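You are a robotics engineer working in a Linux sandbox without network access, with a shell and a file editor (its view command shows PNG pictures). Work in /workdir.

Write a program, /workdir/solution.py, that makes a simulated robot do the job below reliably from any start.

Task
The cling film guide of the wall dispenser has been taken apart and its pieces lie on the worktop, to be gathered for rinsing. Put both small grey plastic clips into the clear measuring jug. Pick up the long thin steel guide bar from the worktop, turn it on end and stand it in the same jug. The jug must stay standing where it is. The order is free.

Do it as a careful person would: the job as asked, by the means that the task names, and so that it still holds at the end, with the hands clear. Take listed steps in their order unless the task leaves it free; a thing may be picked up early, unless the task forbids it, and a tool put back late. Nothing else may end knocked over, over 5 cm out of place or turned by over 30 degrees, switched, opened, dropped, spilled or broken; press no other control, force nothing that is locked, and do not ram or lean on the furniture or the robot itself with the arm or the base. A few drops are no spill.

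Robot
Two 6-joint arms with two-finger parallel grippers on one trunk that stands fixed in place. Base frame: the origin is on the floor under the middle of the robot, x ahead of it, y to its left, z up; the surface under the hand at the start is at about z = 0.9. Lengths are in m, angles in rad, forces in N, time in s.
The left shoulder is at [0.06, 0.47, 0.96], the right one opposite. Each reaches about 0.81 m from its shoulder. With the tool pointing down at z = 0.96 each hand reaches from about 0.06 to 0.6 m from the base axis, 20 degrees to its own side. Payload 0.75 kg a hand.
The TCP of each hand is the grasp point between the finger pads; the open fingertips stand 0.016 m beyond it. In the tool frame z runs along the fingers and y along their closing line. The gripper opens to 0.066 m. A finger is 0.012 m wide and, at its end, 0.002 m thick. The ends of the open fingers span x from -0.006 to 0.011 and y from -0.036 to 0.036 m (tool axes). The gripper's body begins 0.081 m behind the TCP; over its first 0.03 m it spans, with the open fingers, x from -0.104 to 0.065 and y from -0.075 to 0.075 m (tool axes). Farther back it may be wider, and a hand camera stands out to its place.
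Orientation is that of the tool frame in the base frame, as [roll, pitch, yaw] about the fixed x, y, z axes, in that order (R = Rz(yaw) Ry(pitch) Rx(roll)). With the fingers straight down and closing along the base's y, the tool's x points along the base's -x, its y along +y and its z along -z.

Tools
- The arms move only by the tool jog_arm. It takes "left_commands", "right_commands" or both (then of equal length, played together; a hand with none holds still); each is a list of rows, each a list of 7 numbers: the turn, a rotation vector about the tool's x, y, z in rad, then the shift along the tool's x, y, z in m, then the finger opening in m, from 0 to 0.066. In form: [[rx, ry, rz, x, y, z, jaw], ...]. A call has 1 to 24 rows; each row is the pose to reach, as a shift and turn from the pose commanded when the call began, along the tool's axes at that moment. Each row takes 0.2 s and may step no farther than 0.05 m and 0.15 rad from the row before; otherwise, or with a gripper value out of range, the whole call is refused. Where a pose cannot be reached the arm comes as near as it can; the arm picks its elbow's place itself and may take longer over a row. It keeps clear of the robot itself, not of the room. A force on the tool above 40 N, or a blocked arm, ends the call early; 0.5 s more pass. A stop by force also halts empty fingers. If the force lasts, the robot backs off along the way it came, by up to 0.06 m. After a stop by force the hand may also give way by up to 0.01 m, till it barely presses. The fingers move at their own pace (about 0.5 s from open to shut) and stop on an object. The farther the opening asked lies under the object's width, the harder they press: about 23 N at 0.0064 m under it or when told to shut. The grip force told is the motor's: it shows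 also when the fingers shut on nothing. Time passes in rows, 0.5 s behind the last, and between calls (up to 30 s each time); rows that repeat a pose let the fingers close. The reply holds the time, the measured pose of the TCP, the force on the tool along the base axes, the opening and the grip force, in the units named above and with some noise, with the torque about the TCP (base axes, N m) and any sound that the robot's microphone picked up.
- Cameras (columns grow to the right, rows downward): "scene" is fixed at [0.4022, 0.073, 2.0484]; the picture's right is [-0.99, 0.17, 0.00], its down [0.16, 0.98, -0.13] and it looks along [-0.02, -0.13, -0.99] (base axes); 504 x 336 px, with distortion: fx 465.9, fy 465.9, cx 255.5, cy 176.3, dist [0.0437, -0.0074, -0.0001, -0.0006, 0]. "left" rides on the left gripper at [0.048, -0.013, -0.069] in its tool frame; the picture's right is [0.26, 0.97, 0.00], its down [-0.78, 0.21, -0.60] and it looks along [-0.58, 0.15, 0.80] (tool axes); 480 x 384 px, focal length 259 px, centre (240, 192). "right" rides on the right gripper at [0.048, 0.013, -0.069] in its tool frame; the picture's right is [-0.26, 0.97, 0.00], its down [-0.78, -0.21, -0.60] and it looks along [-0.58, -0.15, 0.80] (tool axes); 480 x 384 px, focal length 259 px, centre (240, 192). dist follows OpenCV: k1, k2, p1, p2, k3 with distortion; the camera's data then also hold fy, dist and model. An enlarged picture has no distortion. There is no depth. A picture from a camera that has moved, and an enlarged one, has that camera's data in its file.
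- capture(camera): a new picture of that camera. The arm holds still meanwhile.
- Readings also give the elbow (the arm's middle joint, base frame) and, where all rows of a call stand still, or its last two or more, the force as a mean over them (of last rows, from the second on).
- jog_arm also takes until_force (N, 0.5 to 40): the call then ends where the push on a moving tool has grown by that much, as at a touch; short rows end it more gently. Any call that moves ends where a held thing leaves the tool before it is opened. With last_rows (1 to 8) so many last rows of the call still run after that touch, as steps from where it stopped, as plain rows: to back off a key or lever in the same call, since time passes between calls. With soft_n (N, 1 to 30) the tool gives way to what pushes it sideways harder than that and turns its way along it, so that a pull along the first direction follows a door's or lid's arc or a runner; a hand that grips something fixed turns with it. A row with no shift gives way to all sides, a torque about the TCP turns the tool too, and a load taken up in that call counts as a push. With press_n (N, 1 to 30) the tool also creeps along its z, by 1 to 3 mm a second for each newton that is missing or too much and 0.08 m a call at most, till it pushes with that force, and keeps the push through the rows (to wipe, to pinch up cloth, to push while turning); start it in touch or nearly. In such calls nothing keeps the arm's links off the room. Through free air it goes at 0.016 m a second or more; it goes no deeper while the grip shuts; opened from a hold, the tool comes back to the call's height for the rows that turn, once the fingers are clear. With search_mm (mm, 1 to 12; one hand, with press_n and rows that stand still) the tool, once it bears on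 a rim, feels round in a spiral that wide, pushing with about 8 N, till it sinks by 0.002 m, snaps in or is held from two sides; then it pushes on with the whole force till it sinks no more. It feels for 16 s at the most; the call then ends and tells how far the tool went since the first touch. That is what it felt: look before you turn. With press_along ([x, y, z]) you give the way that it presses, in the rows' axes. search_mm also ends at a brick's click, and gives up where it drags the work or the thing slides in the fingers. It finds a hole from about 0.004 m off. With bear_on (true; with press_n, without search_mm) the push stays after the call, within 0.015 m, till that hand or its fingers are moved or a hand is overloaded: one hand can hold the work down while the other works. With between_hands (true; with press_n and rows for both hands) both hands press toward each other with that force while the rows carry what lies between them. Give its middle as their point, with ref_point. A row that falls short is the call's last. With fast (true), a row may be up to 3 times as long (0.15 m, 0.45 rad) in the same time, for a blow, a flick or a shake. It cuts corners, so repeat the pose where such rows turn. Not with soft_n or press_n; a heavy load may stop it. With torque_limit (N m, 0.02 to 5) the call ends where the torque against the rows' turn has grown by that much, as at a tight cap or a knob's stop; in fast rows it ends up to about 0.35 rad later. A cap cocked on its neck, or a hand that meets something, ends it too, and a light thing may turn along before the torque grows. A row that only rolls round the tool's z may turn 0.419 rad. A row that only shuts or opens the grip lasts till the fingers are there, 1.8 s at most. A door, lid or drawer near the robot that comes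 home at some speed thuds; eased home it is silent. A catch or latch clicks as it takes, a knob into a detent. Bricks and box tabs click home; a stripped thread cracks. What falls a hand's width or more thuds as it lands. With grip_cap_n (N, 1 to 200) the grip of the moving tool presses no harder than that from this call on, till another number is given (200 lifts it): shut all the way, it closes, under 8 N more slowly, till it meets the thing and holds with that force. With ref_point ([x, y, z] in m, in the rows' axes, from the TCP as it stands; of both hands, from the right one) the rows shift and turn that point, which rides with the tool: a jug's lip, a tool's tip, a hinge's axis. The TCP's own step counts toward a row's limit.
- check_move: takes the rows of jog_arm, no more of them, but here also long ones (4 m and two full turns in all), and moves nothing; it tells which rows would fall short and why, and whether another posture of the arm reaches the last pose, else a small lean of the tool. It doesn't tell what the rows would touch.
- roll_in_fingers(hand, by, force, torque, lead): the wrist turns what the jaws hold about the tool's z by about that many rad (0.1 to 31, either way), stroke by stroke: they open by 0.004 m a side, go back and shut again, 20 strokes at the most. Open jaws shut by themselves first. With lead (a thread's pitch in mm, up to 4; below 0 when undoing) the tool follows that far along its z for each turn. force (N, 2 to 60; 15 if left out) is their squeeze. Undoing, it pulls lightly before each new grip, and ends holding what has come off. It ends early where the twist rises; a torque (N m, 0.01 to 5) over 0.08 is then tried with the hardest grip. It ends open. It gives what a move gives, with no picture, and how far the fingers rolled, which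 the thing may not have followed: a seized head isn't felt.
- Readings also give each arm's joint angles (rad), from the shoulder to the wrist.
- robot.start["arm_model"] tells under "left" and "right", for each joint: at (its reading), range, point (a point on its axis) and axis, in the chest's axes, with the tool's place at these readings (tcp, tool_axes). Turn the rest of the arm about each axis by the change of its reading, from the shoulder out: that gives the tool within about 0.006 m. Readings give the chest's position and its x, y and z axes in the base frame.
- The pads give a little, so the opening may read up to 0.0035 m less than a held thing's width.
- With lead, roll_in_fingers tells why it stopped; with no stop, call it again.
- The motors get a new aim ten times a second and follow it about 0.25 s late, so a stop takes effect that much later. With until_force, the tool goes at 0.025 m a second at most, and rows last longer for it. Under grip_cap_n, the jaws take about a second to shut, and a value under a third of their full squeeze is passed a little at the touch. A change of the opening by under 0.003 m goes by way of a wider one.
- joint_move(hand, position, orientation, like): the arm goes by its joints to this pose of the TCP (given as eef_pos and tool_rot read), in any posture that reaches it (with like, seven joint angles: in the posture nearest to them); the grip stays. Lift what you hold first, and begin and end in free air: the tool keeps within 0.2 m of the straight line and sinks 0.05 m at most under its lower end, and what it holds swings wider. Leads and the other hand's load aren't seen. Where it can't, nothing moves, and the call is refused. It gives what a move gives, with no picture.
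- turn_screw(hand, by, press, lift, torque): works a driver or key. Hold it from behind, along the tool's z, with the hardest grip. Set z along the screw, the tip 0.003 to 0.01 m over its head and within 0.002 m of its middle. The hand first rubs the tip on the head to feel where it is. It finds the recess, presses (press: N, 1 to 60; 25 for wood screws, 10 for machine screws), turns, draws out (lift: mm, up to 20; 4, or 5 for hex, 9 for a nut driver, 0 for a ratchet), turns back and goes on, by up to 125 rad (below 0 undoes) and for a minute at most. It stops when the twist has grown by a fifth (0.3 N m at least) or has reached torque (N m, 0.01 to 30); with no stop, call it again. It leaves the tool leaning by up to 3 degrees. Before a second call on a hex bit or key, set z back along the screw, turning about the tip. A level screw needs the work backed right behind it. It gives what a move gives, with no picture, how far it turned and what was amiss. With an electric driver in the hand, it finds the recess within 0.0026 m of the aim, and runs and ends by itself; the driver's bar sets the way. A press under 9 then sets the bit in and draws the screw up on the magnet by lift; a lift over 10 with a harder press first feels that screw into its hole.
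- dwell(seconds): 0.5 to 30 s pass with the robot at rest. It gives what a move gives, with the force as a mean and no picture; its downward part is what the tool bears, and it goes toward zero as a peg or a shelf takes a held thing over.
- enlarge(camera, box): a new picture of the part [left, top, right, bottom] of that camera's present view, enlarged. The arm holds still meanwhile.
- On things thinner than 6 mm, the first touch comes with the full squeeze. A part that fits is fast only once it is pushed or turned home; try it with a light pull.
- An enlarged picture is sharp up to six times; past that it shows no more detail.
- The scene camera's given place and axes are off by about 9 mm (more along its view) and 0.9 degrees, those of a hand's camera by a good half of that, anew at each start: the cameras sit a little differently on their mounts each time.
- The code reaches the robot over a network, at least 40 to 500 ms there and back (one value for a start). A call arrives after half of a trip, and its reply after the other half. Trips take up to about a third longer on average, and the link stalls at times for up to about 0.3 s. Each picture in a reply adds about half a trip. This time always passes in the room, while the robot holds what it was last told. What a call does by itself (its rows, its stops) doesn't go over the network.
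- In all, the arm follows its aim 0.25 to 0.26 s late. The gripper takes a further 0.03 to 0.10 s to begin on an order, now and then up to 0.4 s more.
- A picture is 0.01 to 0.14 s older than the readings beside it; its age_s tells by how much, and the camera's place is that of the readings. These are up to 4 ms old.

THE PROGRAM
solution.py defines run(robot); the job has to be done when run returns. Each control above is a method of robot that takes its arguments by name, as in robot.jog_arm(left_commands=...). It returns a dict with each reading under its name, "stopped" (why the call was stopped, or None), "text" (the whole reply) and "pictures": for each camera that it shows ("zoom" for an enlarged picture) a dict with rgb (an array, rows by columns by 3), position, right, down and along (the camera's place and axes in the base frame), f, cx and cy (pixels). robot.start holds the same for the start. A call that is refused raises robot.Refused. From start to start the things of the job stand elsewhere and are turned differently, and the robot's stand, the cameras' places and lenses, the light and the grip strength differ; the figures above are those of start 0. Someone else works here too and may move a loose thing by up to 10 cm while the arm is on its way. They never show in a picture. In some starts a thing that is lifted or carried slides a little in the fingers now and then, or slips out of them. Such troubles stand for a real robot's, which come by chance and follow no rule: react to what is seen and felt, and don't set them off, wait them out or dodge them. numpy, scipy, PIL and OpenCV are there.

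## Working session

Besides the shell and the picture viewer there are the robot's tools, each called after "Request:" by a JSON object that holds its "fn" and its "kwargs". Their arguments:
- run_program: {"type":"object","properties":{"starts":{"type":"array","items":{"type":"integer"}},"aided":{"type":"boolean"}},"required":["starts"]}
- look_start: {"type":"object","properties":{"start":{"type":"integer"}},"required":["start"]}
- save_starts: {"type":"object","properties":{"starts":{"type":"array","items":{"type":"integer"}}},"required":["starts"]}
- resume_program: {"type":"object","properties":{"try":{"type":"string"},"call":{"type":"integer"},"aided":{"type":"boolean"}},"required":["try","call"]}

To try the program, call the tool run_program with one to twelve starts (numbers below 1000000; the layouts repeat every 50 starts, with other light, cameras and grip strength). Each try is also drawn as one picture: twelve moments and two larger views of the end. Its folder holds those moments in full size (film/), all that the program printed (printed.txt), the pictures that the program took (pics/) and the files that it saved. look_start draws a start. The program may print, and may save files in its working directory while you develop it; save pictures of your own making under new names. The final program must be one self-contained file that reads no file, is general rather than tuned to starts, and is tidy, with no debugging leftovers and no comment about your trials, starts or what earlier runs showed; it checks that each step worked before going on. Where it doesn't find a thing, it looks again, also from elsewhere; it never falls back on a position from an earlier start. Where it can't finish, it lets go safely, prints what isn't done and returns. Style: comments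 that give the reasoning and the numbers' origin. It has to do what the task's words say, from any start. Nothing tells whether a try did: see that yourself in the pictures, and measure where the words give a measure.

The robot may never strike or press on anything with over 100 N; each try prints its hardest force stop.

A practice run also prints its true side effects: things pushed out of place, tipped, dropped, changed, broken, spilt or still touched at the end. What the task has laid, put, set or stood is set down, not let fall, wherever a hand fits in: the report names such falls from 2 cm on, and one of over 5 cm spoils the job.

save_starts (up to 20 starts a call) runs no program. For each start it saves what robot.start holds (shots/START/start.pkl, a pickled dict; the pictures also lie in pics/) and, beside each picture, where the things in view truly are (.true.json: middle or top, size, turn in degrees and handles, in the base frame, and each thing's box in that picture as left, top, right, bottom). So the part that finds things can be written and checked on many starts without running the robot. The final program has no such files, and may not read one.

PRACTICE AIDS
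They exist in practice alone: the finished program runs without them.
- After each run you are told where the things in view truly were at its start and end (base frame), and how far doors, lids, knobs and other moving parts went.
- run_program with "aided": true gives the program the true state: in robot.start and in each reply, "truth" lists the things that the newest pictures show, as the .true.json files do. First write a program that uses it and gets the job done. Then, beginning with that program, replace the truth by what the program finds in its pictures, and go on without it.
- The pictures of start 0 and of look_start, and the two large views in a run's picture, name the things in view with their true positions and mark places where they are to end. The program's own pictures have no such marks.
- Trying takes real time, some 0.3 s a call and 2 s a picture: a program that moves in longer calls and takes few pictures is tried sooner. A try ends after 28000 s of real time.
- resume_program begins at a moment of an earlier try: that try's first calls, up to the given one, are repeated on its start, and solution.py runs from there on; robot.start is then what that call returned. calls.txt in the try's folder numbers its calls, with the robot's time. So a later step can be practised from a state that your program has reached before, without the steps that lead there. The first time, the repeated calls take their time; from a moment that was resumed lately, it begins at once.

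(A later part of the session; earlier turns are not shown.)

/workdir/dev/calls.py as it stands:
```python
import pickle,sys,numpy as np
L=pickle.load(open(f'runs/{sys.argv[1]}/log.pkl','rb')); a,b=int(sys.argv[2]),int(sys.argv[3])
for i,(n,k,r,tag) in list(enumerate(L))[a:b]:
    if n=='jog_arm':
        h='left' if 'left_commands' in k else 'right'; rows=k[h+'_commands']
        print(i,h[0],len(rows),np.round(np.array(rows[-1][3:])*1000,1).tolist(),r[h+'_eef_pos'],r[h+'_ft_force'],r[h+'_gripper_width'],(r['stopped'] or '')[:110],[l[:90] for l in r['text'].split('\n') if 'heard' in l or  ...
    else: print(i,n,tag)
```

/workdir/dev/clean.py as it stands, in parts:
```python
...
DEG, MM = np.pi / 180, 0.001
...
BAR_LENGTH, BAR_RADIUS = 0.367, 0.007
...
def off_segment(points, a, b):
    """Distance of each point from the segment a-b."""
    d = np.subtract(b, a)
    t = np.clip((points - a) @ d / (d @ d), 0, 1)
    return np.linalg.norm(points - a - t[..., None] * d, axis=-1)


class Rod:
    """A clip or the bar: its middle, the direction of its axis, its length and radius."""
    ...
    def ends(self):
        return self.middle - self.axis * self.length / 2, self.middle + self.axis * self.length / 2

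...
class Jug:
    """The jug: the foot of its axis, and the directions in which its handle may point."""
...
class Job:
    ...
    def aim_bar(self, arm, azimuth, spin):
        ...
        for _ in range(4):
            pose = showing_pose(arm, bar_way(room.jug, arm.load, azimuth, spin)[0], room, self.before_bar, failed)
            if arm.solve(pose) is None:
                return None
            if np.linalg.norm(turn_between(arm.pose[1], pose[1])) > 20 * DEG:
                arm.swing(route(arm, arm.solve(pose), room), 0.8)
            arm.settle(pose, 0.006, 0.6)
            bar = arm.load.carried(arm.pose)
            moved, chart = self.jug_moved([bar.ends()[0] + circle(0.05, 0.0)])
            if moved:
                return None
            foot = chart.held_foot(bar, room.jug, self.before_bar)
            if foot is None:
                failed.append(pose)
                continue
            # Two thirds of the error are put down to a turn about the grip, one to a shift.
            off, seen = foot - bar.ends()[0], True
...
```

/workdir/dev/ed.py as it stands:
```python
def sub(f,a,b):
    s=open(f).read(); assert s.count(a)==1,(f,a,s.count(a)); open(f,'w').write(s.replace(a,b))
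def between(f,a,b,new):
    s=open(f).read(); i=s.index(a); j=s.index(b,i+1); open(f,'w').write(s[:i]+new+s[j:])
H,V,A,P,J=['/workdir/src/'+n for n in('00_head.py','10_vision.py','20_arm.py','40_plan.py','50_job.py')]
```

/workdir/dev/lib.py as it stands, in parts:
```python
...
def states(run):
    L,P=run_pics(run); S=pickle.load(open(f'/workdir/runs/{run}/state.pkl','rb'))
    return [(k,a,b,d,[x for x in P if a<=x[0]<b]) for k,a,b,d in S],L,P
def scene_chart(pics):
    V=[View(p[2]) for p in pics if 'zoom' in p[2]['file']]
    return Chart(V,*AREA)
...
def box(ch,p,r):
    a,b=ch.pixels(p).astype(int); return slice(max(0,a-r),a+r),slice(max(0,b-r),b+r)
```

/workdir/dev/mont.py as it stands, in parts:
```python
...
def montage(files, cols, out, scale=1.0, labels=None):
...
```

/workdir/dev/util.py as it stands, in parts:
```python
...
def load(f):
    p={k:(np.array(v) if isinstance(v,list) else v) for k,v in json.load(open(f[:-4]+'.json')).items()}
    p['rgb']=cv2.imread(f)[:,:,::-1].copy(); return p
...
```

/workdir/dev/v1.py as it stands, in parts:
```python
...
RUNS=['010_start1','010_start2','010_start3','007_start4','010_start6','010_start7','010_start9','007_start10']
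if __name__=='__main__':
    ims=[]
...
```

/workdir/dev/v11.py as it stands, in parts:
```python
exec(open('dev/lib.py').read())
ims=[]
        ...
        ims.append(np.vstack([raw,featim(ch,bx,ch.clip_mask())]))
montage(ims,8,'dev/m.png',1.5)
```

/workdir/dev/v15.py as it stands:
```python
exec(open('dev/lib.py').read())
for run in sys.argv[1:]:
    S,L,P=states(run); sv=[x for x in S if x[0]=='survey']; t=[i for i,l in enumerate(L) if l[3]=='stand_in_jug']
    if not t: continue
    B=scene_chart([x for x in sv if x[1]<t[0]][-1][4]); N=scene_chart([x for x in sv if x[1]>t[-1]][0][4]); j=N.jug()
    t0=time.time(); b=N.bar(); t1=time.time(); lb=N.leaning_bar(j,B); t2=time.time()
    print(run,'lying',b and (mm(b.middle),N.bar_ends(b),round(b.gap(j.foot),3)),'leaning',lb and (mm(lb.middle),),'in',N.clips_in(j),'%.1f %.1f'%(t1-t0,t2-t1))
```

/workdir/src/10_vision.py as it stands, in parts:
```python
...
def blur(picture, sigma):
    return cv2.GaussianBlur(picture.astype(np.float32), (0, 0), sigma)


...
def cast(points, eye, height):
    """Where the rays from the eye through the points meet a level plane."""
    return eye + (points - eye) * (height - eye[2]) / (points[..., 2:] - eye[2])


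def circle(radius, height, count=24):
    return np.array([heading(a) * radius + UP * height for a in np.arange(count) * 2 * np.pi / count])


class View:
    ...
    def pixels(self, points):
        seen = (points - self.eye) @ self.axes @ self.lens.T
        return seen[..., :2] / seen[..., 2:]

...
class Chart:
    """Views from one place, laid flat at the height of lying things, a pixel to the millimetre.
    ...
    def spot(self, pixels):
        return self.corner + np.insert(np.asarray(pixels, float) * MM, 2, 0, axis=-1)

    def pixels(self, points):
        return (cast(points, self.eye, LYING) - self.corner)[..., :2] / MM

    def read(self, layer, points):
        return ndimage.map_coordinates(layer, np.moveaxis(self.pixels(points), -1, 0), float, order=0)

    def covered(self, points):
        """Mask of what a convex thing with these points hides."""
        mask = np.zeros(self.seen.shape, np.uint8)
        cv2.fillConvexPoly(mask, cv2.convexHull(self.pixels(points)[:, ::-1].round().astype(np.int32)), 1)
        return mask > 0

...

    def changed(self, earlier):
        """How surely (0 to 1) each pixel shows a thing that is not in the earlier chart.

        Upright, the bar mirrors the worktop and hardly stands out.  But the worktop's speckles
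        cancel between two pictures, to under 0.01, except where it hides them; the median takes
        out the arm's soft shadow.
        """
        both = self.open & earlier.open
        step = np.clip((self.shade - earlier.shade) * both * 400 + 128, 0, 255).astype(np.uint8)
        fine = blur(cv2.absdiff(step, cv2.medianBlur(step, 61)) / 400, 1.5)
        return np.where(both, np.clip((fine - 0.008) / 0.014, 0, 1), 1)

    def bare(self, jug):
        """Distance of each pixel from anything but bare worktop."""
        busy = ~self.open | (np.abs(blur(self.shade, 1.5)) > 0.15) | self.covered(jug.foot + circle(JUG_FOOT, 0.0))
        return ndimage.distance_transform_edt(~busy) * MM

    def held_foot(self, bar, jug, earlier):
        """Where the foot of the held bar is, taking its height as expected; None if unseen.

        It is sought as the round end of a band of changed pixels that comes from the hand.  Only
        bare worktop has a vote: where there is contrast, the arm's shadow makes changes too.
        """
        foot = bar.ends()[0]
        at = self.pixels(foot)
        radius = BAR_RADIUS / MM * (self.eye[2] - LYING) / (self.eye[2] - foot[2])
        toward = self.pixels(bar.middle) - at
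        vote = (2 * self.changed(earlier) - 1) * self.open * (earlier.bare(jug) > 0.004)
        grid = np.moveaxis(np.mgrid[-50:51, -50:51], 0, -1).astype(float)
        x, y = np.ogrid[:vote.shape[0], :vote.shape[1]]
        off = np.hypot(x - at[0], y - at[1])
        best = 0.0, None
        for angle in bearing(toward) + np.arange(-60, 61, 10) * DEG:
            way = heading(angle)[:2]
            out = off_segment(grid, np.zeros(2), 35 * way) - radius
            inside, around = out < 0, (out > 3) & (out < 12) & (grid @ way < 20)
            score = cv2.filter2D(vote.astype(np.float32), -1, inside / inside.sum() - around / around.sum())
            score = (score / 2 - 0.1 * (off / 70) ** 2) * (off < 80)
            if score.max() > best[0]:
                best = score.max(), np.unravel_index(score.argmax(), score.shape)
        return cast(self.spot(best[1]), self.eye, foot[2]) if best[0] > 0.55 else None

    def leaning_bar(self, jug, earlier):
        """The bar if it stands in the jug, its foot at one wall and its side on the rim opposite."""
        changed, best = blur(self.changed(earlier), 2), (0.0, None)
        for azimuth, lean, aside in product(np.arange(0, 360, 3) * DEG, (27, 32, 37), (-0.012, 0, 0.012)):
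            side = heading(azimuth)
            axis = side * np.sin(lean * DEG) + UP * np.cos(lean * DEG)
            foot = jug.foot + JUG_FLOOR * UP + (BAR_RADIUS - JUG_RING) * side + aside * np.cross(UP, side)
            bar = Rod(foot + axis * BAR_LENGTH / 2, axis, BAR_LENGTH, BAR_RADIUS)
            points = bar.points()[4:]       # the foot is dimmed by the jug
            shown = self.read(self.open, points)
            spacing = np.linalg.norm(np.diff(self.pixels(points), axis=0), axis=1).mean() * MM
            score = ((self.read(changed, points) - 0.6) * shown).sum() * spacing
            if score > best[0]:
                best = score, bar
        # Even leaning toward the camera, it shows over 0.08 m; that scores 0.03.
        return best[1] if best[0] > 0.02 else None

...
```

Request:
{"fn": "run_program", "kwargs": {"starts": [1,0,2,5,7,8], "aided": true}}

```text
start 1: the program ran to its end; ended at 211 s after 177 calls; force stops 0; side effects: none; picture: runs/013_start1/film.png
truly, at the start (base frame, m): film clip middle [0.311, 0.051, 0.907], turned 33.0 degrees; measuring jug middle [0.5, -0.174, 0.972], turned -34.0 degrees; film clip middle [0.289, -0.215, 0.907], turned 165.0 degrees; guide bar middle [0.453, -0.015, 0.907], turned 3.0 degrees; lid middle [0.59, 0.4, 0.959], turned -84.0 degrees; film clip's sprung half middle [0.291, -0.206, 0.908], turned to -6.0 degrees (shut -6.0, open 28.0); food box middle [0.59, 0.4, 0.93], turned -84.0 degrees; cherry tomato middle [0.594, -0.391, 0.922], turned -10.0 degrees; cereal bowl middle [0.61, -0.4, 0.934], turned -90.0 degrees; cherry tomato middle [0.61, -0.418, 0.922], turned -90.0 degrees; cherry tomato middle [0.626, -0.391, 0.922], turned -50.0 degrees; tomato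 middle [0.63, -0.61, 0.931], turned -90.0 degrees; side plate middle [0.62, -0.62, 0.91], turned -70.0 degrees; sponge middle [0.62, 0.66, 0.916]; top left kitchen unit drawer middle [0.521, 0.395, 0.777], slid to 0.0 (shut 0.0, open 0.575)
truly, at the end (base frame, m): film clip middle [0.502, -0.192, 0.912], turned 41.0 degrees; measuring jug middle [0.5, -0.174, 0.972], turned -33.0 degrees; film clip middle [0.463, -0.155, 0.912], turned -17.0 degrees; guide bar middle [0.472, -0.221, 1.059], turned 67.0 degrees; lid middle [0.59, 0.4, 0.959], turned -84.0 degrees; food box middle [0.59, 0.4, 0.93], turned -84.0 degrees; cherry tomato middle [0.594, -0.391, 0.922], turned -10.0 degrees; cereal bowl middle [0.61, -0.4, 0.934], turned -90.0 degrees; cherry tomato middle [0.61, -0.418, 0.922], turned -90.0 degrees; cherry tomato middle [0.626, -0.391, 0.922], turned -50.0 degrees; tomato middle [0.63, -0.61, 0.931], turned -90.0 degrees; film clip's sprung half middle [0.496, -0.186, 0.908], turned to -6.0 degrees (shut -6.0, open 28.0); side plate middle [0.62, -0.62, 0.91], turned -70.0 degrees; sponge middle [0.62, 0.66, 0.916]; film clip's sprung half middle [0.466, -0.147, 0.908], turned to -6.0 degrees (shut -6.0, open 28.0); top left kitchen unit drawer middle [0.521, 0.395, 0.777], slid to 0.0 (shut 0.0, open 0.575)
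truly, parts that move: film clip's sprung half turns from -6 (shut) to 28 (open) degrees: -6 at the start, -6 to -6 on the way, -6 at the end; top left kitchen unit drawer slides from 0 (shut) to 575 (open) mm: 0 at the start, 0 to 0 on the way, 0 at the end; film clip's sprung half turns from -6 (shut) to 28 (open) degrees: -6 at the start, -6 to -6 on the way, -6 at the end; film clip's sprung half turns from -6 (shut) to 28 (open) degrees: -6 at the start, -6 to -6 on the way, -6 at the end; top right kitchen unit drawer slides from 0 (shut) to 575 (open) mm: 0 at the start, 0 to 0 on the way, 0 at the end; second right kitchen unit drawer slides from 0 (shut) to 575 (open) mm: 0 at the start, 0 to 0 on the way, 0 at the end; film clip's sprung half turns from -6 (shut) to 28 (open) degrees: -6.1 at the start, -6.1 to -6.1 on the way, -6.1 at the end; film clip's sprung half turns from -6 (shut) to 28 (open) degrees: -6.1 at the start, -6.1 to -6.1 on the way, -6.1 at the end
done: both clips and the bar are in the jug

start 0: the program ran to its end; ended at 241 s after 224 calls; force stops 0; side effects: none; picture: runs/013_start0/film.png
truly, at the start (base frame, m): film clip middle [0.494, 0.096, 0.907], turned -101.0 degrees; measuring jug middle [0.598, -0.062, 0.972], turned 81.0 degrees; film clip middle [0.292, -0.159, 0.907], turned -48.0 degrees; guide bar middle [0.403, -0.115, 0.907], turned -83.0 degrees; lid middle [0.64, 0.45, 0.959], turned -84.0 degrees; film clip's sprung half middle [0.285, -0.166, 0.908], turned to -6.0 degrees (shut -6.0, open 28.0); food box middle [0.64, 0.45, 0.93], turned -84.0 degrees; cherry tomato middle [0.644, -0.341, 0.922], turned -10.0 degrees; cherry tomato middle [0.66, -0.368, 0.922], turned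 -90.0 degrees; cereal bowl middle [0.66, -0.35, 0.934], turned -90.0 degrees
truly, at the end (base frame, m): film clip middle [0.576, -0.084, 0.915], turned -80.0 degrees; measuring jug middle [0.599, -0.067, 0.972], turned 77.0 degrees; film clip middle [0.563, -0.105, 0.91], turned -56.0 degrees; guide bar middle [0.543, -0.104, 1.059], turned -165.0 degrees; cherry tomato middle [0.644, -0.341, 0.922], turned -10.0 degrees; cherry tomato middle [0.66, -0.368, 0.922], turned -90.0 degrees; cereal bowl middle [0.66, -0.35, 0.934], turned -90.0 degrees
truly, parts that move: film clip's sprung half turns from -6 (shut) to 28 (open) degrees: -6 at the start, -6 to -6 on the way, -6 at the end; film clip's sprung half turns from -6 (shut) to 28 (open) degrees: -6 at the start, -6 to -6 on the way, -6 at the end; film clip's sprung half turns from -6 (shut) to 28 (open) degrees: -6 at the start, -6 to -6 on the way, -6 at the end; film clip's sprung half turns from -6 (shut) to 28 (open) degrees: -6.1 at the start, -6.1 to -6.1 on the way, -6.1 at the end; film clip's sprung half turns from -6 (shut) to 28 (open) degrees: -6.1 at the start, -6.1 to -6.1 on the way, -6.1 at the end; film clip's sprung half turns from -6 (shut) to 28 (open) degrees: -6.1 at the start, -6.1 to -6.1 on the way, -6.1 at the end; film clip's sprung half turns from -6 (shut) to 28 (open) degrees: -6.1 at the start, -6.1 to -6.1 on the way, -6.1 at the end; dispenser lid turns from 0 (shut) to 102 (open) degrees: 101.7 at the start, 101.7 to 101.7 on the way, 101.7 at the end
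setback: the right hand does not find the thing where it lay
done: both clips and the bar are in the jug

start 2: the program ran to its end; ended at 170 s after 159 calls; force stops 0; side effects: none; picture: runs/013_start2/film.png
truly, at the start (base frame, m): film clip middle [0.324, 0.171, 0.907], turned 7.0 degrees; measuring jug middle [0.599, 0.047, 0.972], turned 41.0 degrees; film clip middle [0.321, 0.057, 0.907], turned 112.0 degrees; guide bar middle [0.368, -0.09, 0.907], turned 97.0 degrees; lid middle [0.64, 0.5, 0.959], turned -84.0 degrees; film clip's sprung half middle [0.325, 0.162, 0.908], turned to -6.0 degrees (shut -6.0, open 28.0); food box middle [0.64, 0.5, 0.93], turned -84.0 degrees; bread roll middle [0.64, 0.32, 0.923]; tomato middle [0.68, -0.51, 0.931], turned -90.0 degrees; side plate middle [0.67, -0.52, 0.91], turned -70.0 degrees
truly, at the end (base frame, m): measuring jug middle [0.599, 0.047, 0.972], turned 41.0 degrees; guide bar middle [0.568, 0.093, 1.063], turned 110.0 degrees; lid middle [0.64, 0.5, 0.959], turned -84.0 degrees; food box middle [0.64, 0.5, 0.93], turned -84.0 degrees; bread roll middle [0.64, 0.32, 0.923]; tomato middle [0.68, -0.51, 0.931], turned -90.0 degrees; side plate middle [0.67, -0.52, 0.91], turned -70.0 degrees
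truly, parts that move: film clip's sprung half turns from -6 (shut) to 28 (open) degrees: -6 at the start, -6 to -6 on the way, -6 at the end; film clip's sprung half turns from -6 (shut) to 28 (open) degrees: -6 at the start, -6.1 to -6 on the way, -6.1 at the end; film clip's sprung half turns from -6 (shut) to 28 (open) degrees: -6 at the start, -6 to -6 on the way, -6 at the end; top right kitchen unit drawer slides from 0 (shut) to 575 (open) mm: 0 at the start, 0 to 0 on the way, 0 at the end; top left kitchen unit drawer slides from 0 (shut) to 575 (open) mm: 0 at the start, 0 to 0 on the way, 0 at the end; film clip's sprung half turns from -6 (shut) to 28 (open) degrees: -6.1 at the start, -6.1 to -6.1 on the way, -6.1 at the end; film clip's sprung half turns from -6 (shut) to 28 (open) degrees: -6.1 at the start, -6.1 to -6.1 on the way, -6.1 at the end; film clip's sprung half turns from -6 (shut) to 28 (open) degrees: -6.1 at the start, -6.1 to -6.1 on the way, -6.1 at the end
done: both clips and the bar are in the jug

start 5: the program ran to its end; ended at 229 s after 156 calls; force stops 0; side effects: none; picture: runs/013_start5/film.png
truly, at the start (base frame, m): film clip middle [0.244, -0.107, 0.907], turned 15.0 degrees; measuring jug middle [0.52, -0.194, 0.972], turned -18.0 degrees; film clip middle [0.307, -0.206, 0.907], turned -85.0 degrees; guide bar middle [0.422, 0.009, 0.907], turned -2.0 degrees; film clip's sprung half middle [0.298, -0.207, 0.908], turned to -6.0 degrees (shut -6.0, open 28.0); lid middle [0.59, 0.4, 0.959], turned -84.0 degrees; food box middle [0.59, 0.4, 0.93], turned -84.0 degrees; film clip's sprung half middle [0.246, -0.116, 0.908], turned to -6.0 degrees (shut -6.0, open 28.0); cherry tomato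 middle [0.594, -0.391, 0.922], turned -10.0 degrees; cereal bowl middle [0.61, -0.4, 0.934], turned -90.0 degrees; cherry tomato middle [0.61, -0.419, 0.922], turned -90.0 degrees; sponge middle [0.62, 0.66, 0.916]; cherry tomato middle [0.626, -0.391, 0.922], turned -50.0 degrees; top left kitchen unit drawer middle [0.521, 0.395, 0.777], slid to 0.0 (shut 0.0, open 0.575)
truly, at the end (base frame, m): film clip middle [0.493, -0.196, 0.911], turned 30.0 degrees; measuring jug middle [0.52, -0.194, 0.972], turned -18.0 degrees; film clip middle [0.517, -0.171, 0.91], turned 56.0 degrees; guide bar middle [0.475, -0.237, 1.059], turned 50.0 degrees; lid middle [0.59, 0.4, 0.959], turned -84.0 degrees; food box middle [0.59, 0.4, 0.93], turned -84.0 degrees; film clip's sprung half middle [0.498, -0.204, 0.912], turned to -6.0 degrees (shut -6.0, open 28.0); cherry tomato middle [0.594, -0.391, 0.922], turned -10.0 degrees; cereal bowl middle [0.61, -0.4, 0.934], turned -90.0 degrees; sponge middle [0.62, 0.66, 0.916]; cherry tomato middle [0.61, -0.419, 0.922], turned -90.0 degrees; top left kitchen unit drawer middle [0.521, 0.395, 0.777], slid to 0.0 (shut 0.0, open 0.575)
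truly, parts that move: film clip's sprung half turns from -6 (shut) to 28 (open) degrees: -6 at the start, -6 to -6 on the way, -6 at the end; film clip's sprung half turns from -6 (shut) to 28 (open) degrees: -6 at the start, -6 to -6 on the way, -6 at the end; top left kitchen unit drawer slides from 0 (shut) to 575 (open) mm: 0 at the start, 0 to 0 on the way, 0 at the end; top right kitchen unit drawer slides from 0 (shut) to 575 (open) mm: 0 at the start, 0 to 0 on the way, 0 at the end; second right kitchen unit drawer slides from 0 (shut) to 575 (open) mm: 0 at the start, 0 to 0 on the way, 0 at the end; film clip's sprung half turns from -6 (shut) to 28 (open) degrees: -6.1 at the start, -6.1 to -6.1 on the way, -6.1 at the end; film clip's sprung half turns from -6 (shut) to 28 (open) degrees: -6.1 at the start, -6.1 to -6.1 on the way, -6.1 at the end; film clip's sprung half turns from -6 (shut) to 28 (open) degrees: -6.1 at the start, -6.1 to -6.1 on the way, -6.1 at the end
done: both clips and the bar are in the jug

start 7: the program ran to its end; ended at 299 s after 214 calls; force stops 0; side effects: none; picture: runs/013_start7/film.png
truly, at the start (base frame, m): film clip middle [0.309, 0.192, 0.907], turned -17.0 degrees; measuring jug middle [0.536, -0.077, 0.972], turned 116.0 degrees; guide bar middle [0.42, -0.004, 0.907], turned 90.0 degrees; lid middle [0.59, 0.45, 0.959], turned -84.0 degrees; food box middle [0.59, 0.45, 0.93], turned -84.0 degrees; film clip's sprung half middle [0.307, 0.183, 0.908], turned to -6.0 degrees (shut -6.0, open 28.0); cherry tomato middle [0.594, -0.341, 0.922], turned -10.0 degrees; cherry tomato middle [0.61, -0.368, 0.922], turned -90.0 degrees; cereal bowl middle [0.61, -0.35, 0.934], turned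 -90.0 degrees; tomato middle [0.63, -0.56, 0.931], turned -90.0 degrees; film clip's sprung half middle [0.274, -0.143, 0.908], turned to -6.0 degrees (shut -6.0, open 28.0); side plate middle [0.62, -0.57, 0.91], turned -70.0 degrees; bread roll middle [0.59, 0.27, 0.923]; cherry tomato middle [0.626, -0.341, 0.922], turned -50.0 degrees; top left kitchen unit drawer middle [0.521, 0.445, 0.777], slid to 0.0 (shut 0.0, open 0.575)
truly, at the end (base frame, m): film clip middle [0.567, -0.075, 0.915], turned 15.0 degrees; measuring jug middle [0.536, -0.077, 0.972], turned 115.0 degrees; guide bar middle [0.511, -0.044, 1.059], turned 126.0 degrees; lid middle [0.59, 0.45, 0.959], turned -84.0 degrees; food box middle [0.59, 0.45, 0.93], turned -84.0 degrees; cherry tomato middle [0.594, -0.341, 0.922], turned -10.0 degrees; cherry tomato middle [0.61, -0.368, 0.922], turned -90.0 degrees; cereal bowl middle [0.61, -0.35, 0.934], turned -90.0 degrees; tomato middle [0.63, -0.56, 0.931], turned -90.0 degrees; side plate middle [0.62, -0.57, 0.91], turned -70.0 degrees; cherry tomato middle [0.626, -0.341, 0.922], turned -50.0 degrees; bread roll middle [0.59, 0.27, 0.923]; top left kitchen unit drawer middle [0.521, 0.445, 0.777], slid to 0.0 (shut 0.0, open 0.575)
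truly, parts that move: film clip's sprung half turns from -6 (shut) to 28 (open) degrees: -6 at the start, -6 to -6 on the way, -6 at the end; film clip's sprung half turns from -6 (shut) to 28 (open) degrees: -6 at the start, -6 to -6 on the way, -6 at the end; top left kitchen unit drawer slides from 0 (shut) to 575 (open) mm: 0 at the start, 0 to 0 on the way, 0 at the end; top right kitchen unit drawer slides from 0 (shut) to 575 (open) mm: 0 at the start, 0 to 0 on the way, 0 at the end; second right kitchen unit drawer slides from 0 (shut) to 575 (open) mm: 0 at the start, 0 to 0 on the way, 0 at the end; film clip's sprung half turns from -6 (shut) to 28 (open) degrees: -6.1 at the start, -6.1 to -6.1 on the way, -6.1 at the end; film clip's sprung half turns from -6 (shut) to 28 (open) degrees: -6.1 at the start, -6.1 to -6.1 on the way, -6.1 at the end; film clip's sprung half turns from -6 (shut) to 28 (open) degrees: -6.1 at the start, -6.1 to -6.1 on the way, -6.1 at the end
done: both clips and the bar are in the jug

start 8: the program ran to its end; ended at 213 s after 187 calls; force stops 0; side effects: none; picture: runs/013_start8/film.png
truly, at the start (base frame, m): film clip middle [0.366, -0.118, 0.907], turned -136.0 degrees; measuring jug middle [0.544, -0.171, 0.972], turned -129.0 degrees; film clip middle [0.359, -0.279, 0.907], turned -105.0 degrees; guide bar middle [0.266, -0.099, 0.907], turned 94.0 degrees; film clip's sprung half middle [0.35, -0.277, 0.908], turned to -6.0 degrees (shut -6.0, open 28.0); lid middle [0.59, 0.4, 0.959], turned -84.0 degrees; film clip's sprung half middle [0.359, -0.111, 0.908], turned to -6.0 degrees (shut -6.0, open 28.0); food box middle [0.59, 0.4, 0.93], turned -84.0 degrees; cherry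 tomato middle [0.594, -0.391, 0.922], turned -10.0 degrees; cereal bowl middle [0.61, -0.4, 0.934], turned -90.0 degrees; sponge middle [0.62, 0.66, 0.916]
truly, at the end (base frame, m): film clip middle [0.582, -0.182, 0.911], turned 30.0 degrees; measuring jug middle [0.545, -0.171, 0.972], turned -129.0 degrees; film clip middle [0.545, -0.15, 0.912], turned -148.0 degrees; guide bar middle [0.503, -0.185, 1.059], turned 20.0 degrees; lid middle [0.59, 0.4, 0.959], turned -84.0 degrees; food box middle [0.59, 0.4, 0.93], turned -84.0 degrees; film clip's sprung half middle [0.549, -0.158, 0.908], turned to -6.0 degrees (shut -6.0, open 28.0); cherry tomato middle [0.594, -0.391, 0.922], turned -10.0 degrees; sponge middle [0.62, 0.66, 0.916]; film clip's sprung half middle [0.577, -0.174, 0.911], turned to -6.0 degrees (shut -6.0, open 28.0)
truly, parts that move: film clip's sprung half turns from -6 (shut) to 28 (open) degrees: -6 at the start, -6 to -6 on the way, -6 at the end; film clip's sprung half turns from -6 (shut) to 28 (open) degrees: -6 at the start, -6 to -6 on the way, -6 at the end; film clip's sprung half turns from -6 (shut) to 28 (open) degrees: -6.1 at the start, -6.1 to -6.1 on the way, -6.1 at the end; film clip's sprung half turns from -6 (shut) to 28 (open) degrees: -6.1 at the start, -6.1 to -6.1 on the way, -6.1 at the end; film clip's sprung half turns from -6 (shut) to 28 (open) degrees: -6.1 at the start, -6.1 to -6.1 on the way, -6.1 at the end; film clip's sprung half turns from -6 (shut) to 28 (open) degrees: -6.1 at the start, -6.1 to -6.1 on the way, -6.1 at the end; film clip's sprung half turns from -6 (shut) to 28 (open) degrees: -6.1 at the start, -6.1 to -6.1 on the way, -6.1 at the end; film clip's sprung half turns from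 -6 (shut) to 28 (open) degrees: -6.1 at the start, -6.1 to -6.1 on the way, -6.1 at the end
setback: the right hand does not find the thing where it lay
done: both clips and the bar are in the jug
```

```bash
cd /workdir && cat > dev/n.sh <<'E'
#!/bin/bash
for d in runs/$1_start*; do echo "=== $d"; cut -c1-170 $d/notes.txt | grep -v "sight shift\|touch True\|width 0.01[25]\|thud\|PUT_IN\|STAND_IN\|take SETB\|RECOVER" | grep -v "${2:-SURVEY}"; done
E
chmod +x dev/n.sh; dev/n.sh 013
```

```text
=== runs/013_start0
 10 TAKE clip right [278, -168] [180.   0.   0.] 0.0 0.038 cost 0.1
 53 TAKE clip left [479, 89] [180. -22.   0.] 0.0 0.038 cost 1.0
 68 LAY_DOWN
 88 TAKE clip right [321, -40] [180.   0.   0.] 0.0 0.038 cost 0.1
 94 sight SETBACK the right hand does not find the thing where it lay
106 TAKE clip right [336, 38] [  0. -22.   0.] 0.0 0.038 cost 1.0
158 TAKE bar right [392, -122] [180.  25.   0.] -0.03 0.038 cost 0.1
175   width 0.013
184   foot seen off [21, 2] true off [-9, -2, 4]
189   foot seen off [-1, -15] true off [-28, -4, 6]
193   foot seen off [-5, 18] true off [-28, 10, 6]
197   foot seen off [-10, 7] true off [-22, -7, 6]
210   AT FLOOR foot(side,lat,z) [-3, 14, 5] rim r 51 lean 20
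=== runs/013_start1
 10 TAKE clip right [295, -201] [0. 0. 0.] 0.0 0.038 cost 0.1
 64 TAKE clip right [320, 61] [180.  24.   0.] 0.0 0.038 cost 1.1
112 TAKE bar right [466, -6] [180.  25.   0.] -0.03 0.038 cost 0.1
139   foot seen off [11, -11] true off [2, -7, 24]
145   foot seen off [1, 2] true off [-10, 2, 25]
163   AT FLOOR foot(side,lat,z) [-14, 13, 4] rim r 42 lean 21
=== runs/013_start2
 11 TAKE clip left [332, 170] [180.   0.   0.] 0.0 0.038 cost 0.1
 53 TAKE clip left [332, 59] [72.  0.  0.] 0.0 0.052 cost 4.1
 66   width 0.0322
 93 TAKE bar left [375, -92] [ 0. 25.  0.] 0.03 0.038 cost 0.1
119   foot seen off [20, 2] true off [19, 3, 10]
128   foot seen off [5, 0] true off [-3, 2, 11]
144   AT FLOOR foot(side,lat,z) [-11, -3, 5] rim r 40 lean 20
=== runs/013_start5
 10 TAKE clip right [298, -207] [180.   0.   0.] 0.0 0.038 cost 0.1
 42   ! right hand out of reach, approached as far as the arm can: row 10 (row 10: joint 5 at its end (1 is 
 52 TAKE clip right [242, -111] [180.   0.   0.] 0.0 0.038 cost 0.1
 86   ! right hand out of reach, approached as far as the arm can: row 10 (row 10: joint 5 at its end (1 is 
 96 TAKE bar right [421, 4] [ 0. 25.  0.] 0.03 0.038 cost 0.1
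128   foot seen off [-8, 8] true off [-14, 9, 10]
142   AT FLOOR foot(side,lat,z) [-16, 2, 4] rim r 44 lean 23
=== runs/013_start7
 11 TAKE clip right [279, -157] [180.   0.   0.] 0.0 0.038 cost 0.0
 63 TAKE clip left [307, 180] [0. 0. 0.] 0.0 0.038 cost 0.1
 77 LAY_DOWN
 97 TAKE clip right [325, 22] [180.  12.   0.] 0.0 0.038 cost 0.3
147 TAKE bar left [417, -12] [ 0. 15.  0.] 0.05 0.038 cost 1.7
173   foot seen off [15, -19] true off [0, -13, 16]
179   foot seen off [1, -3] true off [-15, 2, 21]
199   AT FLOOR foot(side,lat,z) [-3, -4, 4] rim r 49 lean 20
=== runs/013_start8
  8 TAKE clip right [352, -107] [180.   0.   0.] 0.0 0.038 cost 0.0
 61 TAKE clip right [344, -272] [180.   0.   0.] 0.0 0.038 cost 0.1
 63 sight SETBACK the right hand does not find the thing where it lay
 72 TAKE clip right [344, -272] [180.   0.   0.] 0.0 0.038 cost 0.1
124 TAKE bar right [260, -90] [180.  25.   0.] -0.03 0.038 cost 0.1
156   foot seen off [2, -9] true off [-2, -9, -9]
175   AT FLOOR foot(side,lat,z) [-34, 10, 5] rim r 33 lean 25
```

```bash
cd /workdir && cat > dev/v13.py <<'E'
exec(open('dev/lib.py').read())
def foot_cases(run):
    S,L,P=states(run); before=None; out=[]
    for n,(k,a,b,d,pics) in enumerate(S):
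        if k=='survey': before=pics
        if k=='foot':
            now=[x for x in S[:n] if x[0]=='jug'][-1]
            out.append((run,a,before,now[4],Rod(d['bar']['middle'],d['bar']['axis'],BAR_LENGTH,BAR_RADIUS),d['foot'],now[3]['foot']))
    return out
if __name__=='__main__':
  ims=[];lab=[];cache={}
  for run in sys.argv[1:]:
    for run,a,before,now,bar,seen,jf in foot_cases(run):
        if id(before) not in cache: cache={id(before):scene_chart(before)}
        B,N=cache[id(before)],scene_chart(now); jug=Jug(jf,[0])
        bx=box(N,bar.ends()[0],80); c=N.changed(B); ok=N.open*(B.bare(jug)>0.004)
        im1=(170+N.shade[bx]*400).clip(0,255).astype('u1')[...,None].repeat(3,2); im2=(128+(2*c[bx]-1)*127*ok[bx]).astype('u1')[...,None].repeat(3,2)
        f=N.held_foot(bar,jug,B)
        for p,col in((bar.ends()[0],(255,0,0)),(f,(0,0,255))):
            if p is not None:
                r,k=N.pixels(p)-[bx[0].start,bx[1].start]
                for im in(im1,im2): cv2.circle(im,(int(k),int(r)),2,col,-1)
        ims.append(np.vstack([im1[::-1,::-1],im2[::-1,::-1]])); lab.append('%s %d'%(run[9:],a))
  montage(ims,6,'dev/m.png',1.3,lab)
E
python dev/v13.py 013_start0 013_start1 013_start2 013_start5 013_start7 013_start8; python dev/calls.py 013_start5 40 43; python dev/calls.py 013_start8 156 178
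```

```text
40 r 1 [-1.6, -0.4, 13.5, 27.5] [0.4954, -0.1935, 1.0972] [-25.4, -14.9, -16.7] 0.0274  
41 r 10 [179.7, -4.2, -176.8, 27.5] [0.3327, -0.3026, 1.2296] [15.6, 10.8, 18.0] 0.0274  ['right hand out of reach, approached as far as the arm can: row 10 (row 10: joint 5 at its ']
42 r 3 [0.0, 0.0, 0.0, 66.0] [0.3324, -0.3034, 1.2295] [14.9, 9.4, 16.4] 0.0661  
156 r 2 [-2.0, -40.1, -11.1, 0.0] [0.4579, -0.1781, 1.3135] [-6.6, -10.8, -8.3] 0.0126  
157 r 1 [-10.1, -7.2, 8.2, 0.0] [0.463, -0.169, 1.3036] [-6.1, -9.5, -5.9] 0.0126  
158 r 1 [-2.4, -1.3, 2.0, 0.0] [0.4652, -0.1655, 1.3] [-8.4, -9.0, -7.9] 0.0126  
159 enlarge jug_moved
160 enlarge jug_moved
161 enlarge jug_moved
162 r 7 [-84.2, 3.5, 6.6, 0.0] [0.4679, -0.1632, 1.2147] [4.5, 7.8, 4.4] 0.0126  
163 r 7 [-67.6, 4.9, 18.6, 0.0] [0.4776, -0.1659, 1.1528] [1.2, -0.8, 5.9] 0.0126  
164 r 1 [-5.7, -1.4, 3.1, 0.0] [0.4803, -0.1652, 1.1434] [-3.4, -8.0, -0.6] 0.0126  
165 r 2 [-14.4, -1.6, -5.2, 0.0] [0.4747, -0.1632, 1.1352] [0.8, -1.2, 5.6] 0.0126  
166 r 1 [-4.5, 1.1, -0.9, 0.0] [0.4734, -0.164, 1.1298] [0.6, -1.7, 4.3] 0.0126  
167 r 8 [0.0, 0.0, 0.0, 0.0] [0.4737, -0.1646, 1.1179] [1.5, -0.4, 5.9] 0.0126  
168 r 8 [0.0, 0.0, 0.0, 0.0] [0.4732, -0.1647, 1.11] [0.0, 0.1, 6.7] 0.0126  
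169 r 8 [0.0, 0.0, 0.0, 0.0] [0.4735, -0.1649, 1.1018] [0.7, -0.5, 6.1] 0.0126  
170 r 8 [0.0, 0.0, 0.0, 0.0] [0.4729, -0.1641, 1.0968] [0.5, 0.1, 6.7] 0.0126  
171 r 8 [0.0, 0.0, 0.0, 0.0] [0.4731, -0.1636, 1.0903] [0.5, 0.4, 6.3] 0.0126  
172 r 8 [0.0, 0.0, 0.0, 0.0] [0.4731, -0.1644, 1.0869] [0.9, 0.7, 8.0] 0.0126  
173 r 8 [0.0, 0.0, 0.0, 0.0] [0.4733, -0.1641, 1.0863] [-1.1, -0.3, 8.4] 0.0126  
174 enlarge stand_in_jug
175 r 3 [0.0, 0.0, 0.0, 18.0] [0.4734, -0.1648, 1.0823] [-0.5, -1.0, 6.4] 0.0177  
176 r 3 [0.0, 0.0, 0.0, 45.0] [0.4731, -0.1649, 1.0818] [0.1, 1.8, 3.7] 0.0445  
177 r 11 [10.0, -0.3, -85.5, 45.0] [0.3937, -0.1798, 1.0841] [8.9, 11.0, -3.3] 0.0445  
```

View /workdir/dev/m.png

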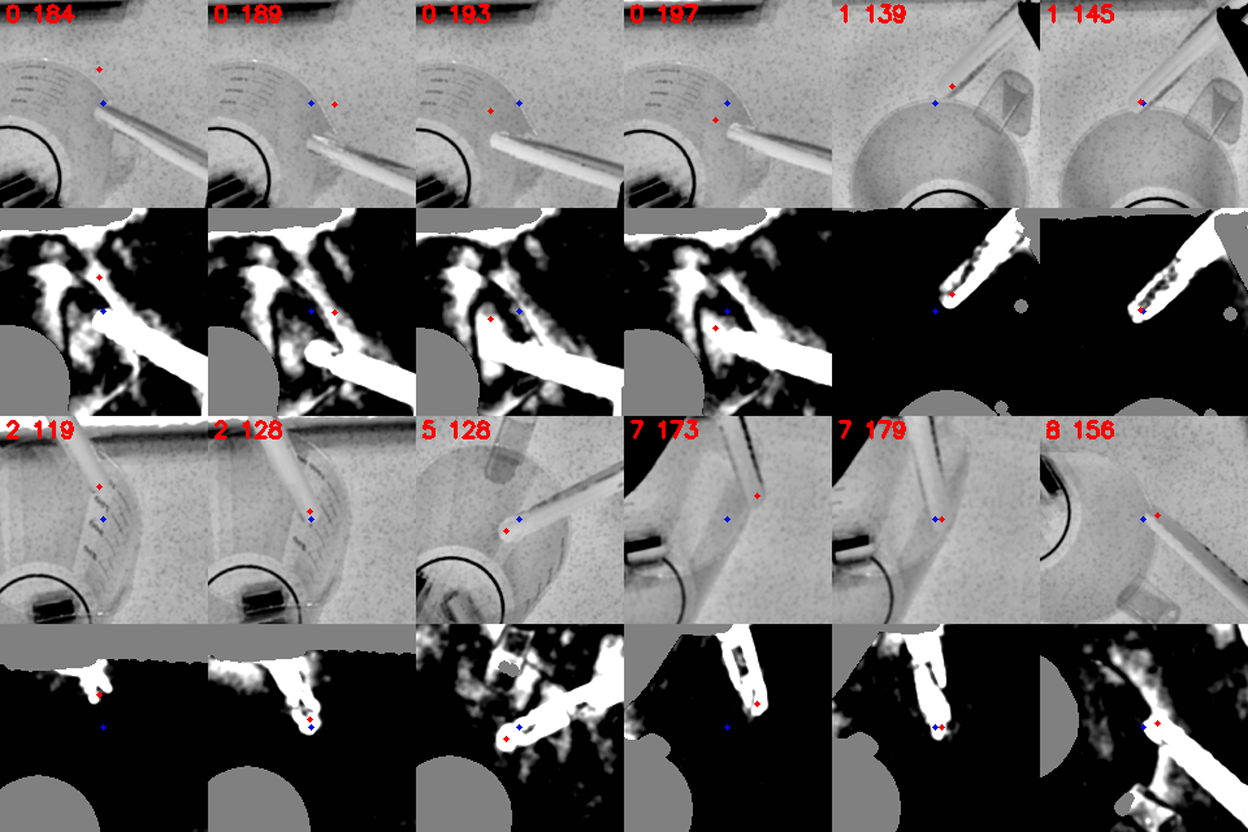

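```bash
cd /workdir && cat > dev/mkfoot.py <<'E'
exec(open('dev/v13.py').read().split("if __name__")[0])
import copy
def crop(ch,bx):
    c=copy.copy(ch)
    for k in('seen','shade','blue','green','open','black'): setattr(c,k,getattr(ch,k)[bx].copy())
    c.corner=ch.corner+np.array([bx[0].start,bx[1].start,0])*MM; return c
try: D=pickle.load(open('dev/feet.pkl','rb'))
except Exception: D={}
for run in sys.argv[1:]:
    cache={}
    for run,a,before,now,bar,seen,jf in foot_cases(run):
        if id(before) not in cache: cache={id(before):scene_chart(before)}
        B,N=cache[id(before)],scene_chart(now); bx=box(N,bar.ends()[0],220)
        D[run,a]=dict(B=vars(crop(B,bx)),N=vars(crop(N,bx)),bar=vars(bar),jf=jf,seen=seen)
pickle.dump(D,open('dev/feet.pkl','wb')); print(len(D))
E
python dev/mkfoot.py 012_start4 012_start0 012_start2 012_start6 012_start3 013_start0 013_start1 013_start2 013_start5 013_start7 013_start8
cat > dev/feet.py <<'E'
exec(open('dev/lib.py').read())
def cases(sel=None):
    for (run,a),d in pickle.load(open('dev/feet.pkl','rb')).items():
        if sel and not any(run.startswith(s) for s in sel): continue
        B=Chart.__new__(Chart); B.__dict__.update(d['B']); N=Chart.__new__(Chart); N.__dict__.update(d['N'])
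        yield '%s %d'%(run[1:3]+'_'+run[9:],a),B,N,Rod(d['bar']['middle'],d['bar']['axis'],BAR_LENGTH,BAR_RADIUS),Jug(d['jf'],[0])
def g8(x): return x.clip(0,255).astype('u1')[::-1,::-1,None].repeat(3,2)
E
cat > dev/v16.py <<'E'
exec(open('dev/feet.py').read())
ims=[];lab=[]
for name,B,N,bar,jug in cases(['013']):
    bx=box(N,bar.ends()[0],80); d=(N.shade-B.shade)*N.open*B.open
    hp=blur(np.abs(d-blur(d,2.0)),2)
    ims.append(np.vstack([g8(128+(d[bx]-np.median(d[bx]))*900),g8(hp[bx]*15000)])); lab.append(name); print(name,np.percentile(hp[bx],[20,50,80]).round(4))
montage(ims,6,'dev/m.png',1.4,lab)
E
python dev/v16.py
```

```text
24
13_0 184 [0.0016 0.0021 0.0045]
13_0 189 [0.0016 0.0021 0.0043]
13_0 193 [0.0016 0.0021 0.0053]
13_0 197 [0.0015 0.002  0.0042]
13_1 139 [0.0011 0.0014 0.0017]
13_1 145 [0.0011 0.0013 0.0018]
13_2 119 [0.0014 0.0017 0.0025]
13_2 128 [0.0014 0.0018 0.003 ]
13_5 128 [0.0017 0.0022 0.0035]
13_7 173 [0.0015 0.0018 0.0026]
13_7 179 [0.0015 0.0019 0.0027]
13_8 156 [0.0014 0.0017 0.003 ]
```

View /workdir/dev/m.png

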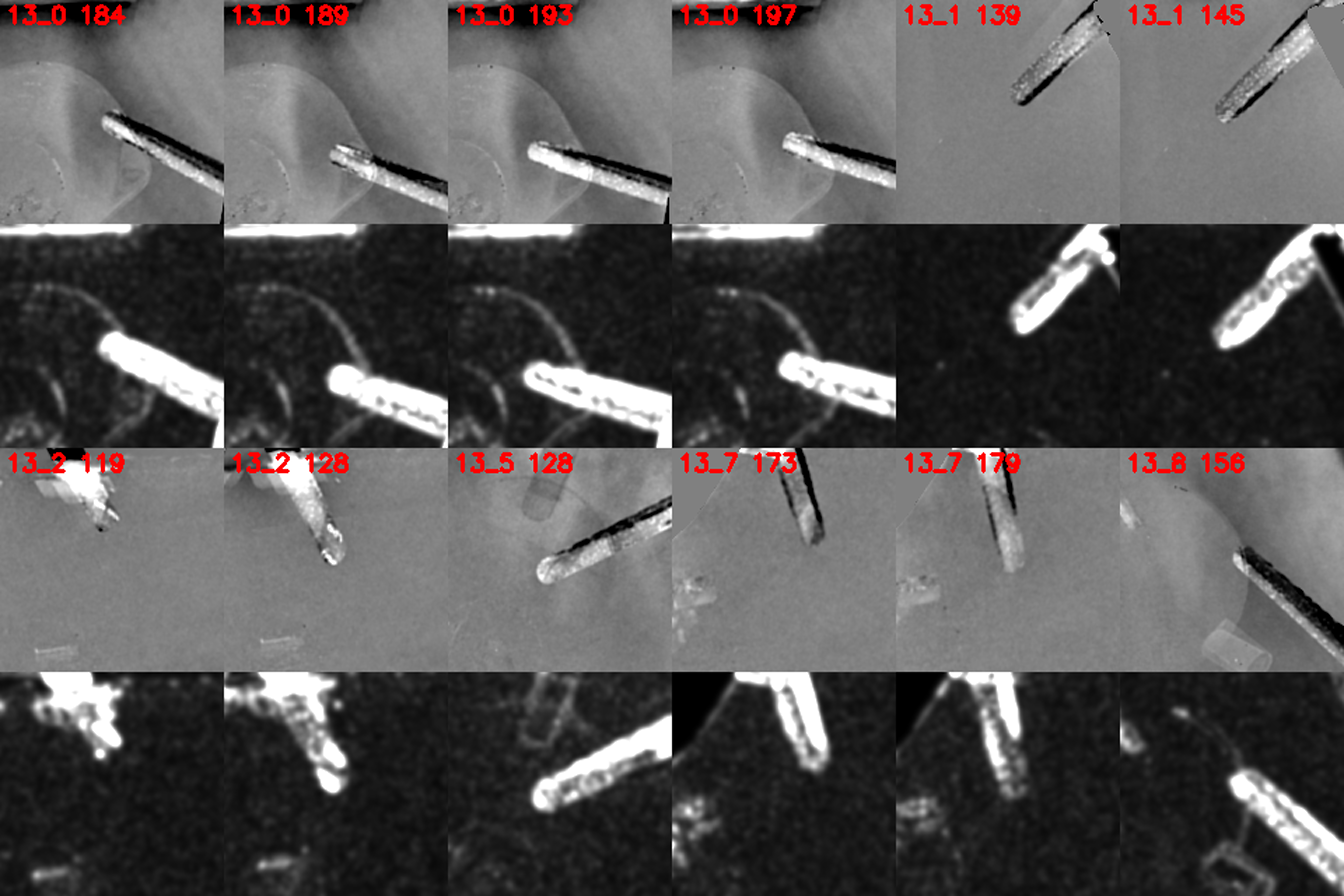

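```bash
cd /workdir && python - <<'E'
exec(open('dev/ed.py').read())
between(V,'    def changed(self','    def bare','''    def changed(self, earlier, near):
        """How surely (0 to 1) each pixel near a point shows a thing that the earlier chart lacks.

        Upright, the bar mirrors the worktop and hardly stands out.  But the worktop's speckles
        cancel between two pictures, down to the camera's grain, except where it hides them: there
        three times as much is left, and more.  Only fine detail counts, as shadows are soft.
        """
        both = self.open & earlier.open
        step = self.shade - earlier.shade
        fine = blur(np.abs(step - blur(step, 2.5)), 1.7) + 1e-4
        grain = np.percentile(fine[self.covered(near + circle(0.08, 0.0))], 30)
        return np.where(both, np.clip(np.log2(fine / grain / 1.6), 0, 1), 0.5)

''')
sub(V,"self.changed(earlier) - 1) * self.open *","self.changed(earlier, foot) - 1) *")
sub(V,"blur(self.changed(earlier), 2), (0.0, None)","blur(self.changed(earlier, jug.foot), 2), (0.0, None)")
sub(V,"off_segment(grid, np.zeros(2), 35 * way) - radius","off_segment(grid, np.zeros(2), 40 * way) - radius - 1")
sub(V,"np.arange(-60, 61, 10) * DEG:","np.linspace(-1, 1, 13) * np.arctan2(50, np.linalg.norm(toward)):")
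sub(V,"        return cast(self.spot(best[1]), self.eye, foot[2]) if best[0] > 0.55 else None","        print('%.2f'%best[0],end=' ')\n        return cast(self.spot(best[1]), self.eye, foot[2]) if best[0] > 0.55 else None")
sub(J,"circle(0.05, 0.0)])","circle(0.08, 0.0)])")
E
cat > dev/v17.py <<'E'
exec(open('dev/feet.py').read())
ims=[];lab=[]
for name,B,N,bar,jug in cases(sys.argv[1:]):
    bx=box(N,bar.ends()[0],75); c=N.changed(B,bar.ends()[0]); ok=B.bare(jug)>0.004; d=(N.shade-B.shade)
    f=N.held_foot(bar,jug,B); I=[g8(128+(d[bx]-np.median(d[bx]))*900),g8(128+(2*c[bx]-1)*127*ok[bx])]
    for p,col in((bar.ends()[0],(255,0,0)),(f,(0,0,255))):
        if p is not None:
            r,k=149-(N.pixels(p)-[bx[0].start,bx[1].start])
            for im in I: cv2.circle(im,(int(k),int(r)),2,col,-1)
    ims.append(np.vstack(I)); lab.append(name)
montage(ims,8,'dev/m.png',1.2,lab)
E
python dev/v17.py; echo;  python dev/v15.py 012_start4 012_start0 012_start2 012_start6 012_start3 013_start7
```

```text
0.58 0.55 0.58 0.67 0.93 0.64 0.32 0.71 0.71 0.48 0.65 0.63 0.81 0.76 0.87 0.80 0.90 0.89 0.68 0.94 0.92 0.92 0.92 0.85 
012_start4 lying ([462, 60, 907], [np.True_, np.False_], np.float64(0.005)) leaning ([469, 47, 1060],) in 1 1.6 0.2
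012_start0 lying ([258, -350, 907], [], np.float64(0.324)) leaning ([514, -113, 1051],) in 2 4.7 0.2
012_start2 lying ([702, 164, 907], [np.False_, np.False_], np.float64(0.033)) leaning ([580, 100, 1060],) in 1 3.0 0.1
012_start6 lying None leaning ([536, -70, 1060],) in 2 1.5 0.2
012_start3 lying ([423, 58, 907], [np.True_], np.float64(0.002)) leaning ([494, 81, 1060],) in 2 1.6 0.1
013_start7 lying ([876, -492, 907], [np.True_], np.float64(0.384)) leaning ([504, -45, 1060],) in 1 1.7 0.2
```

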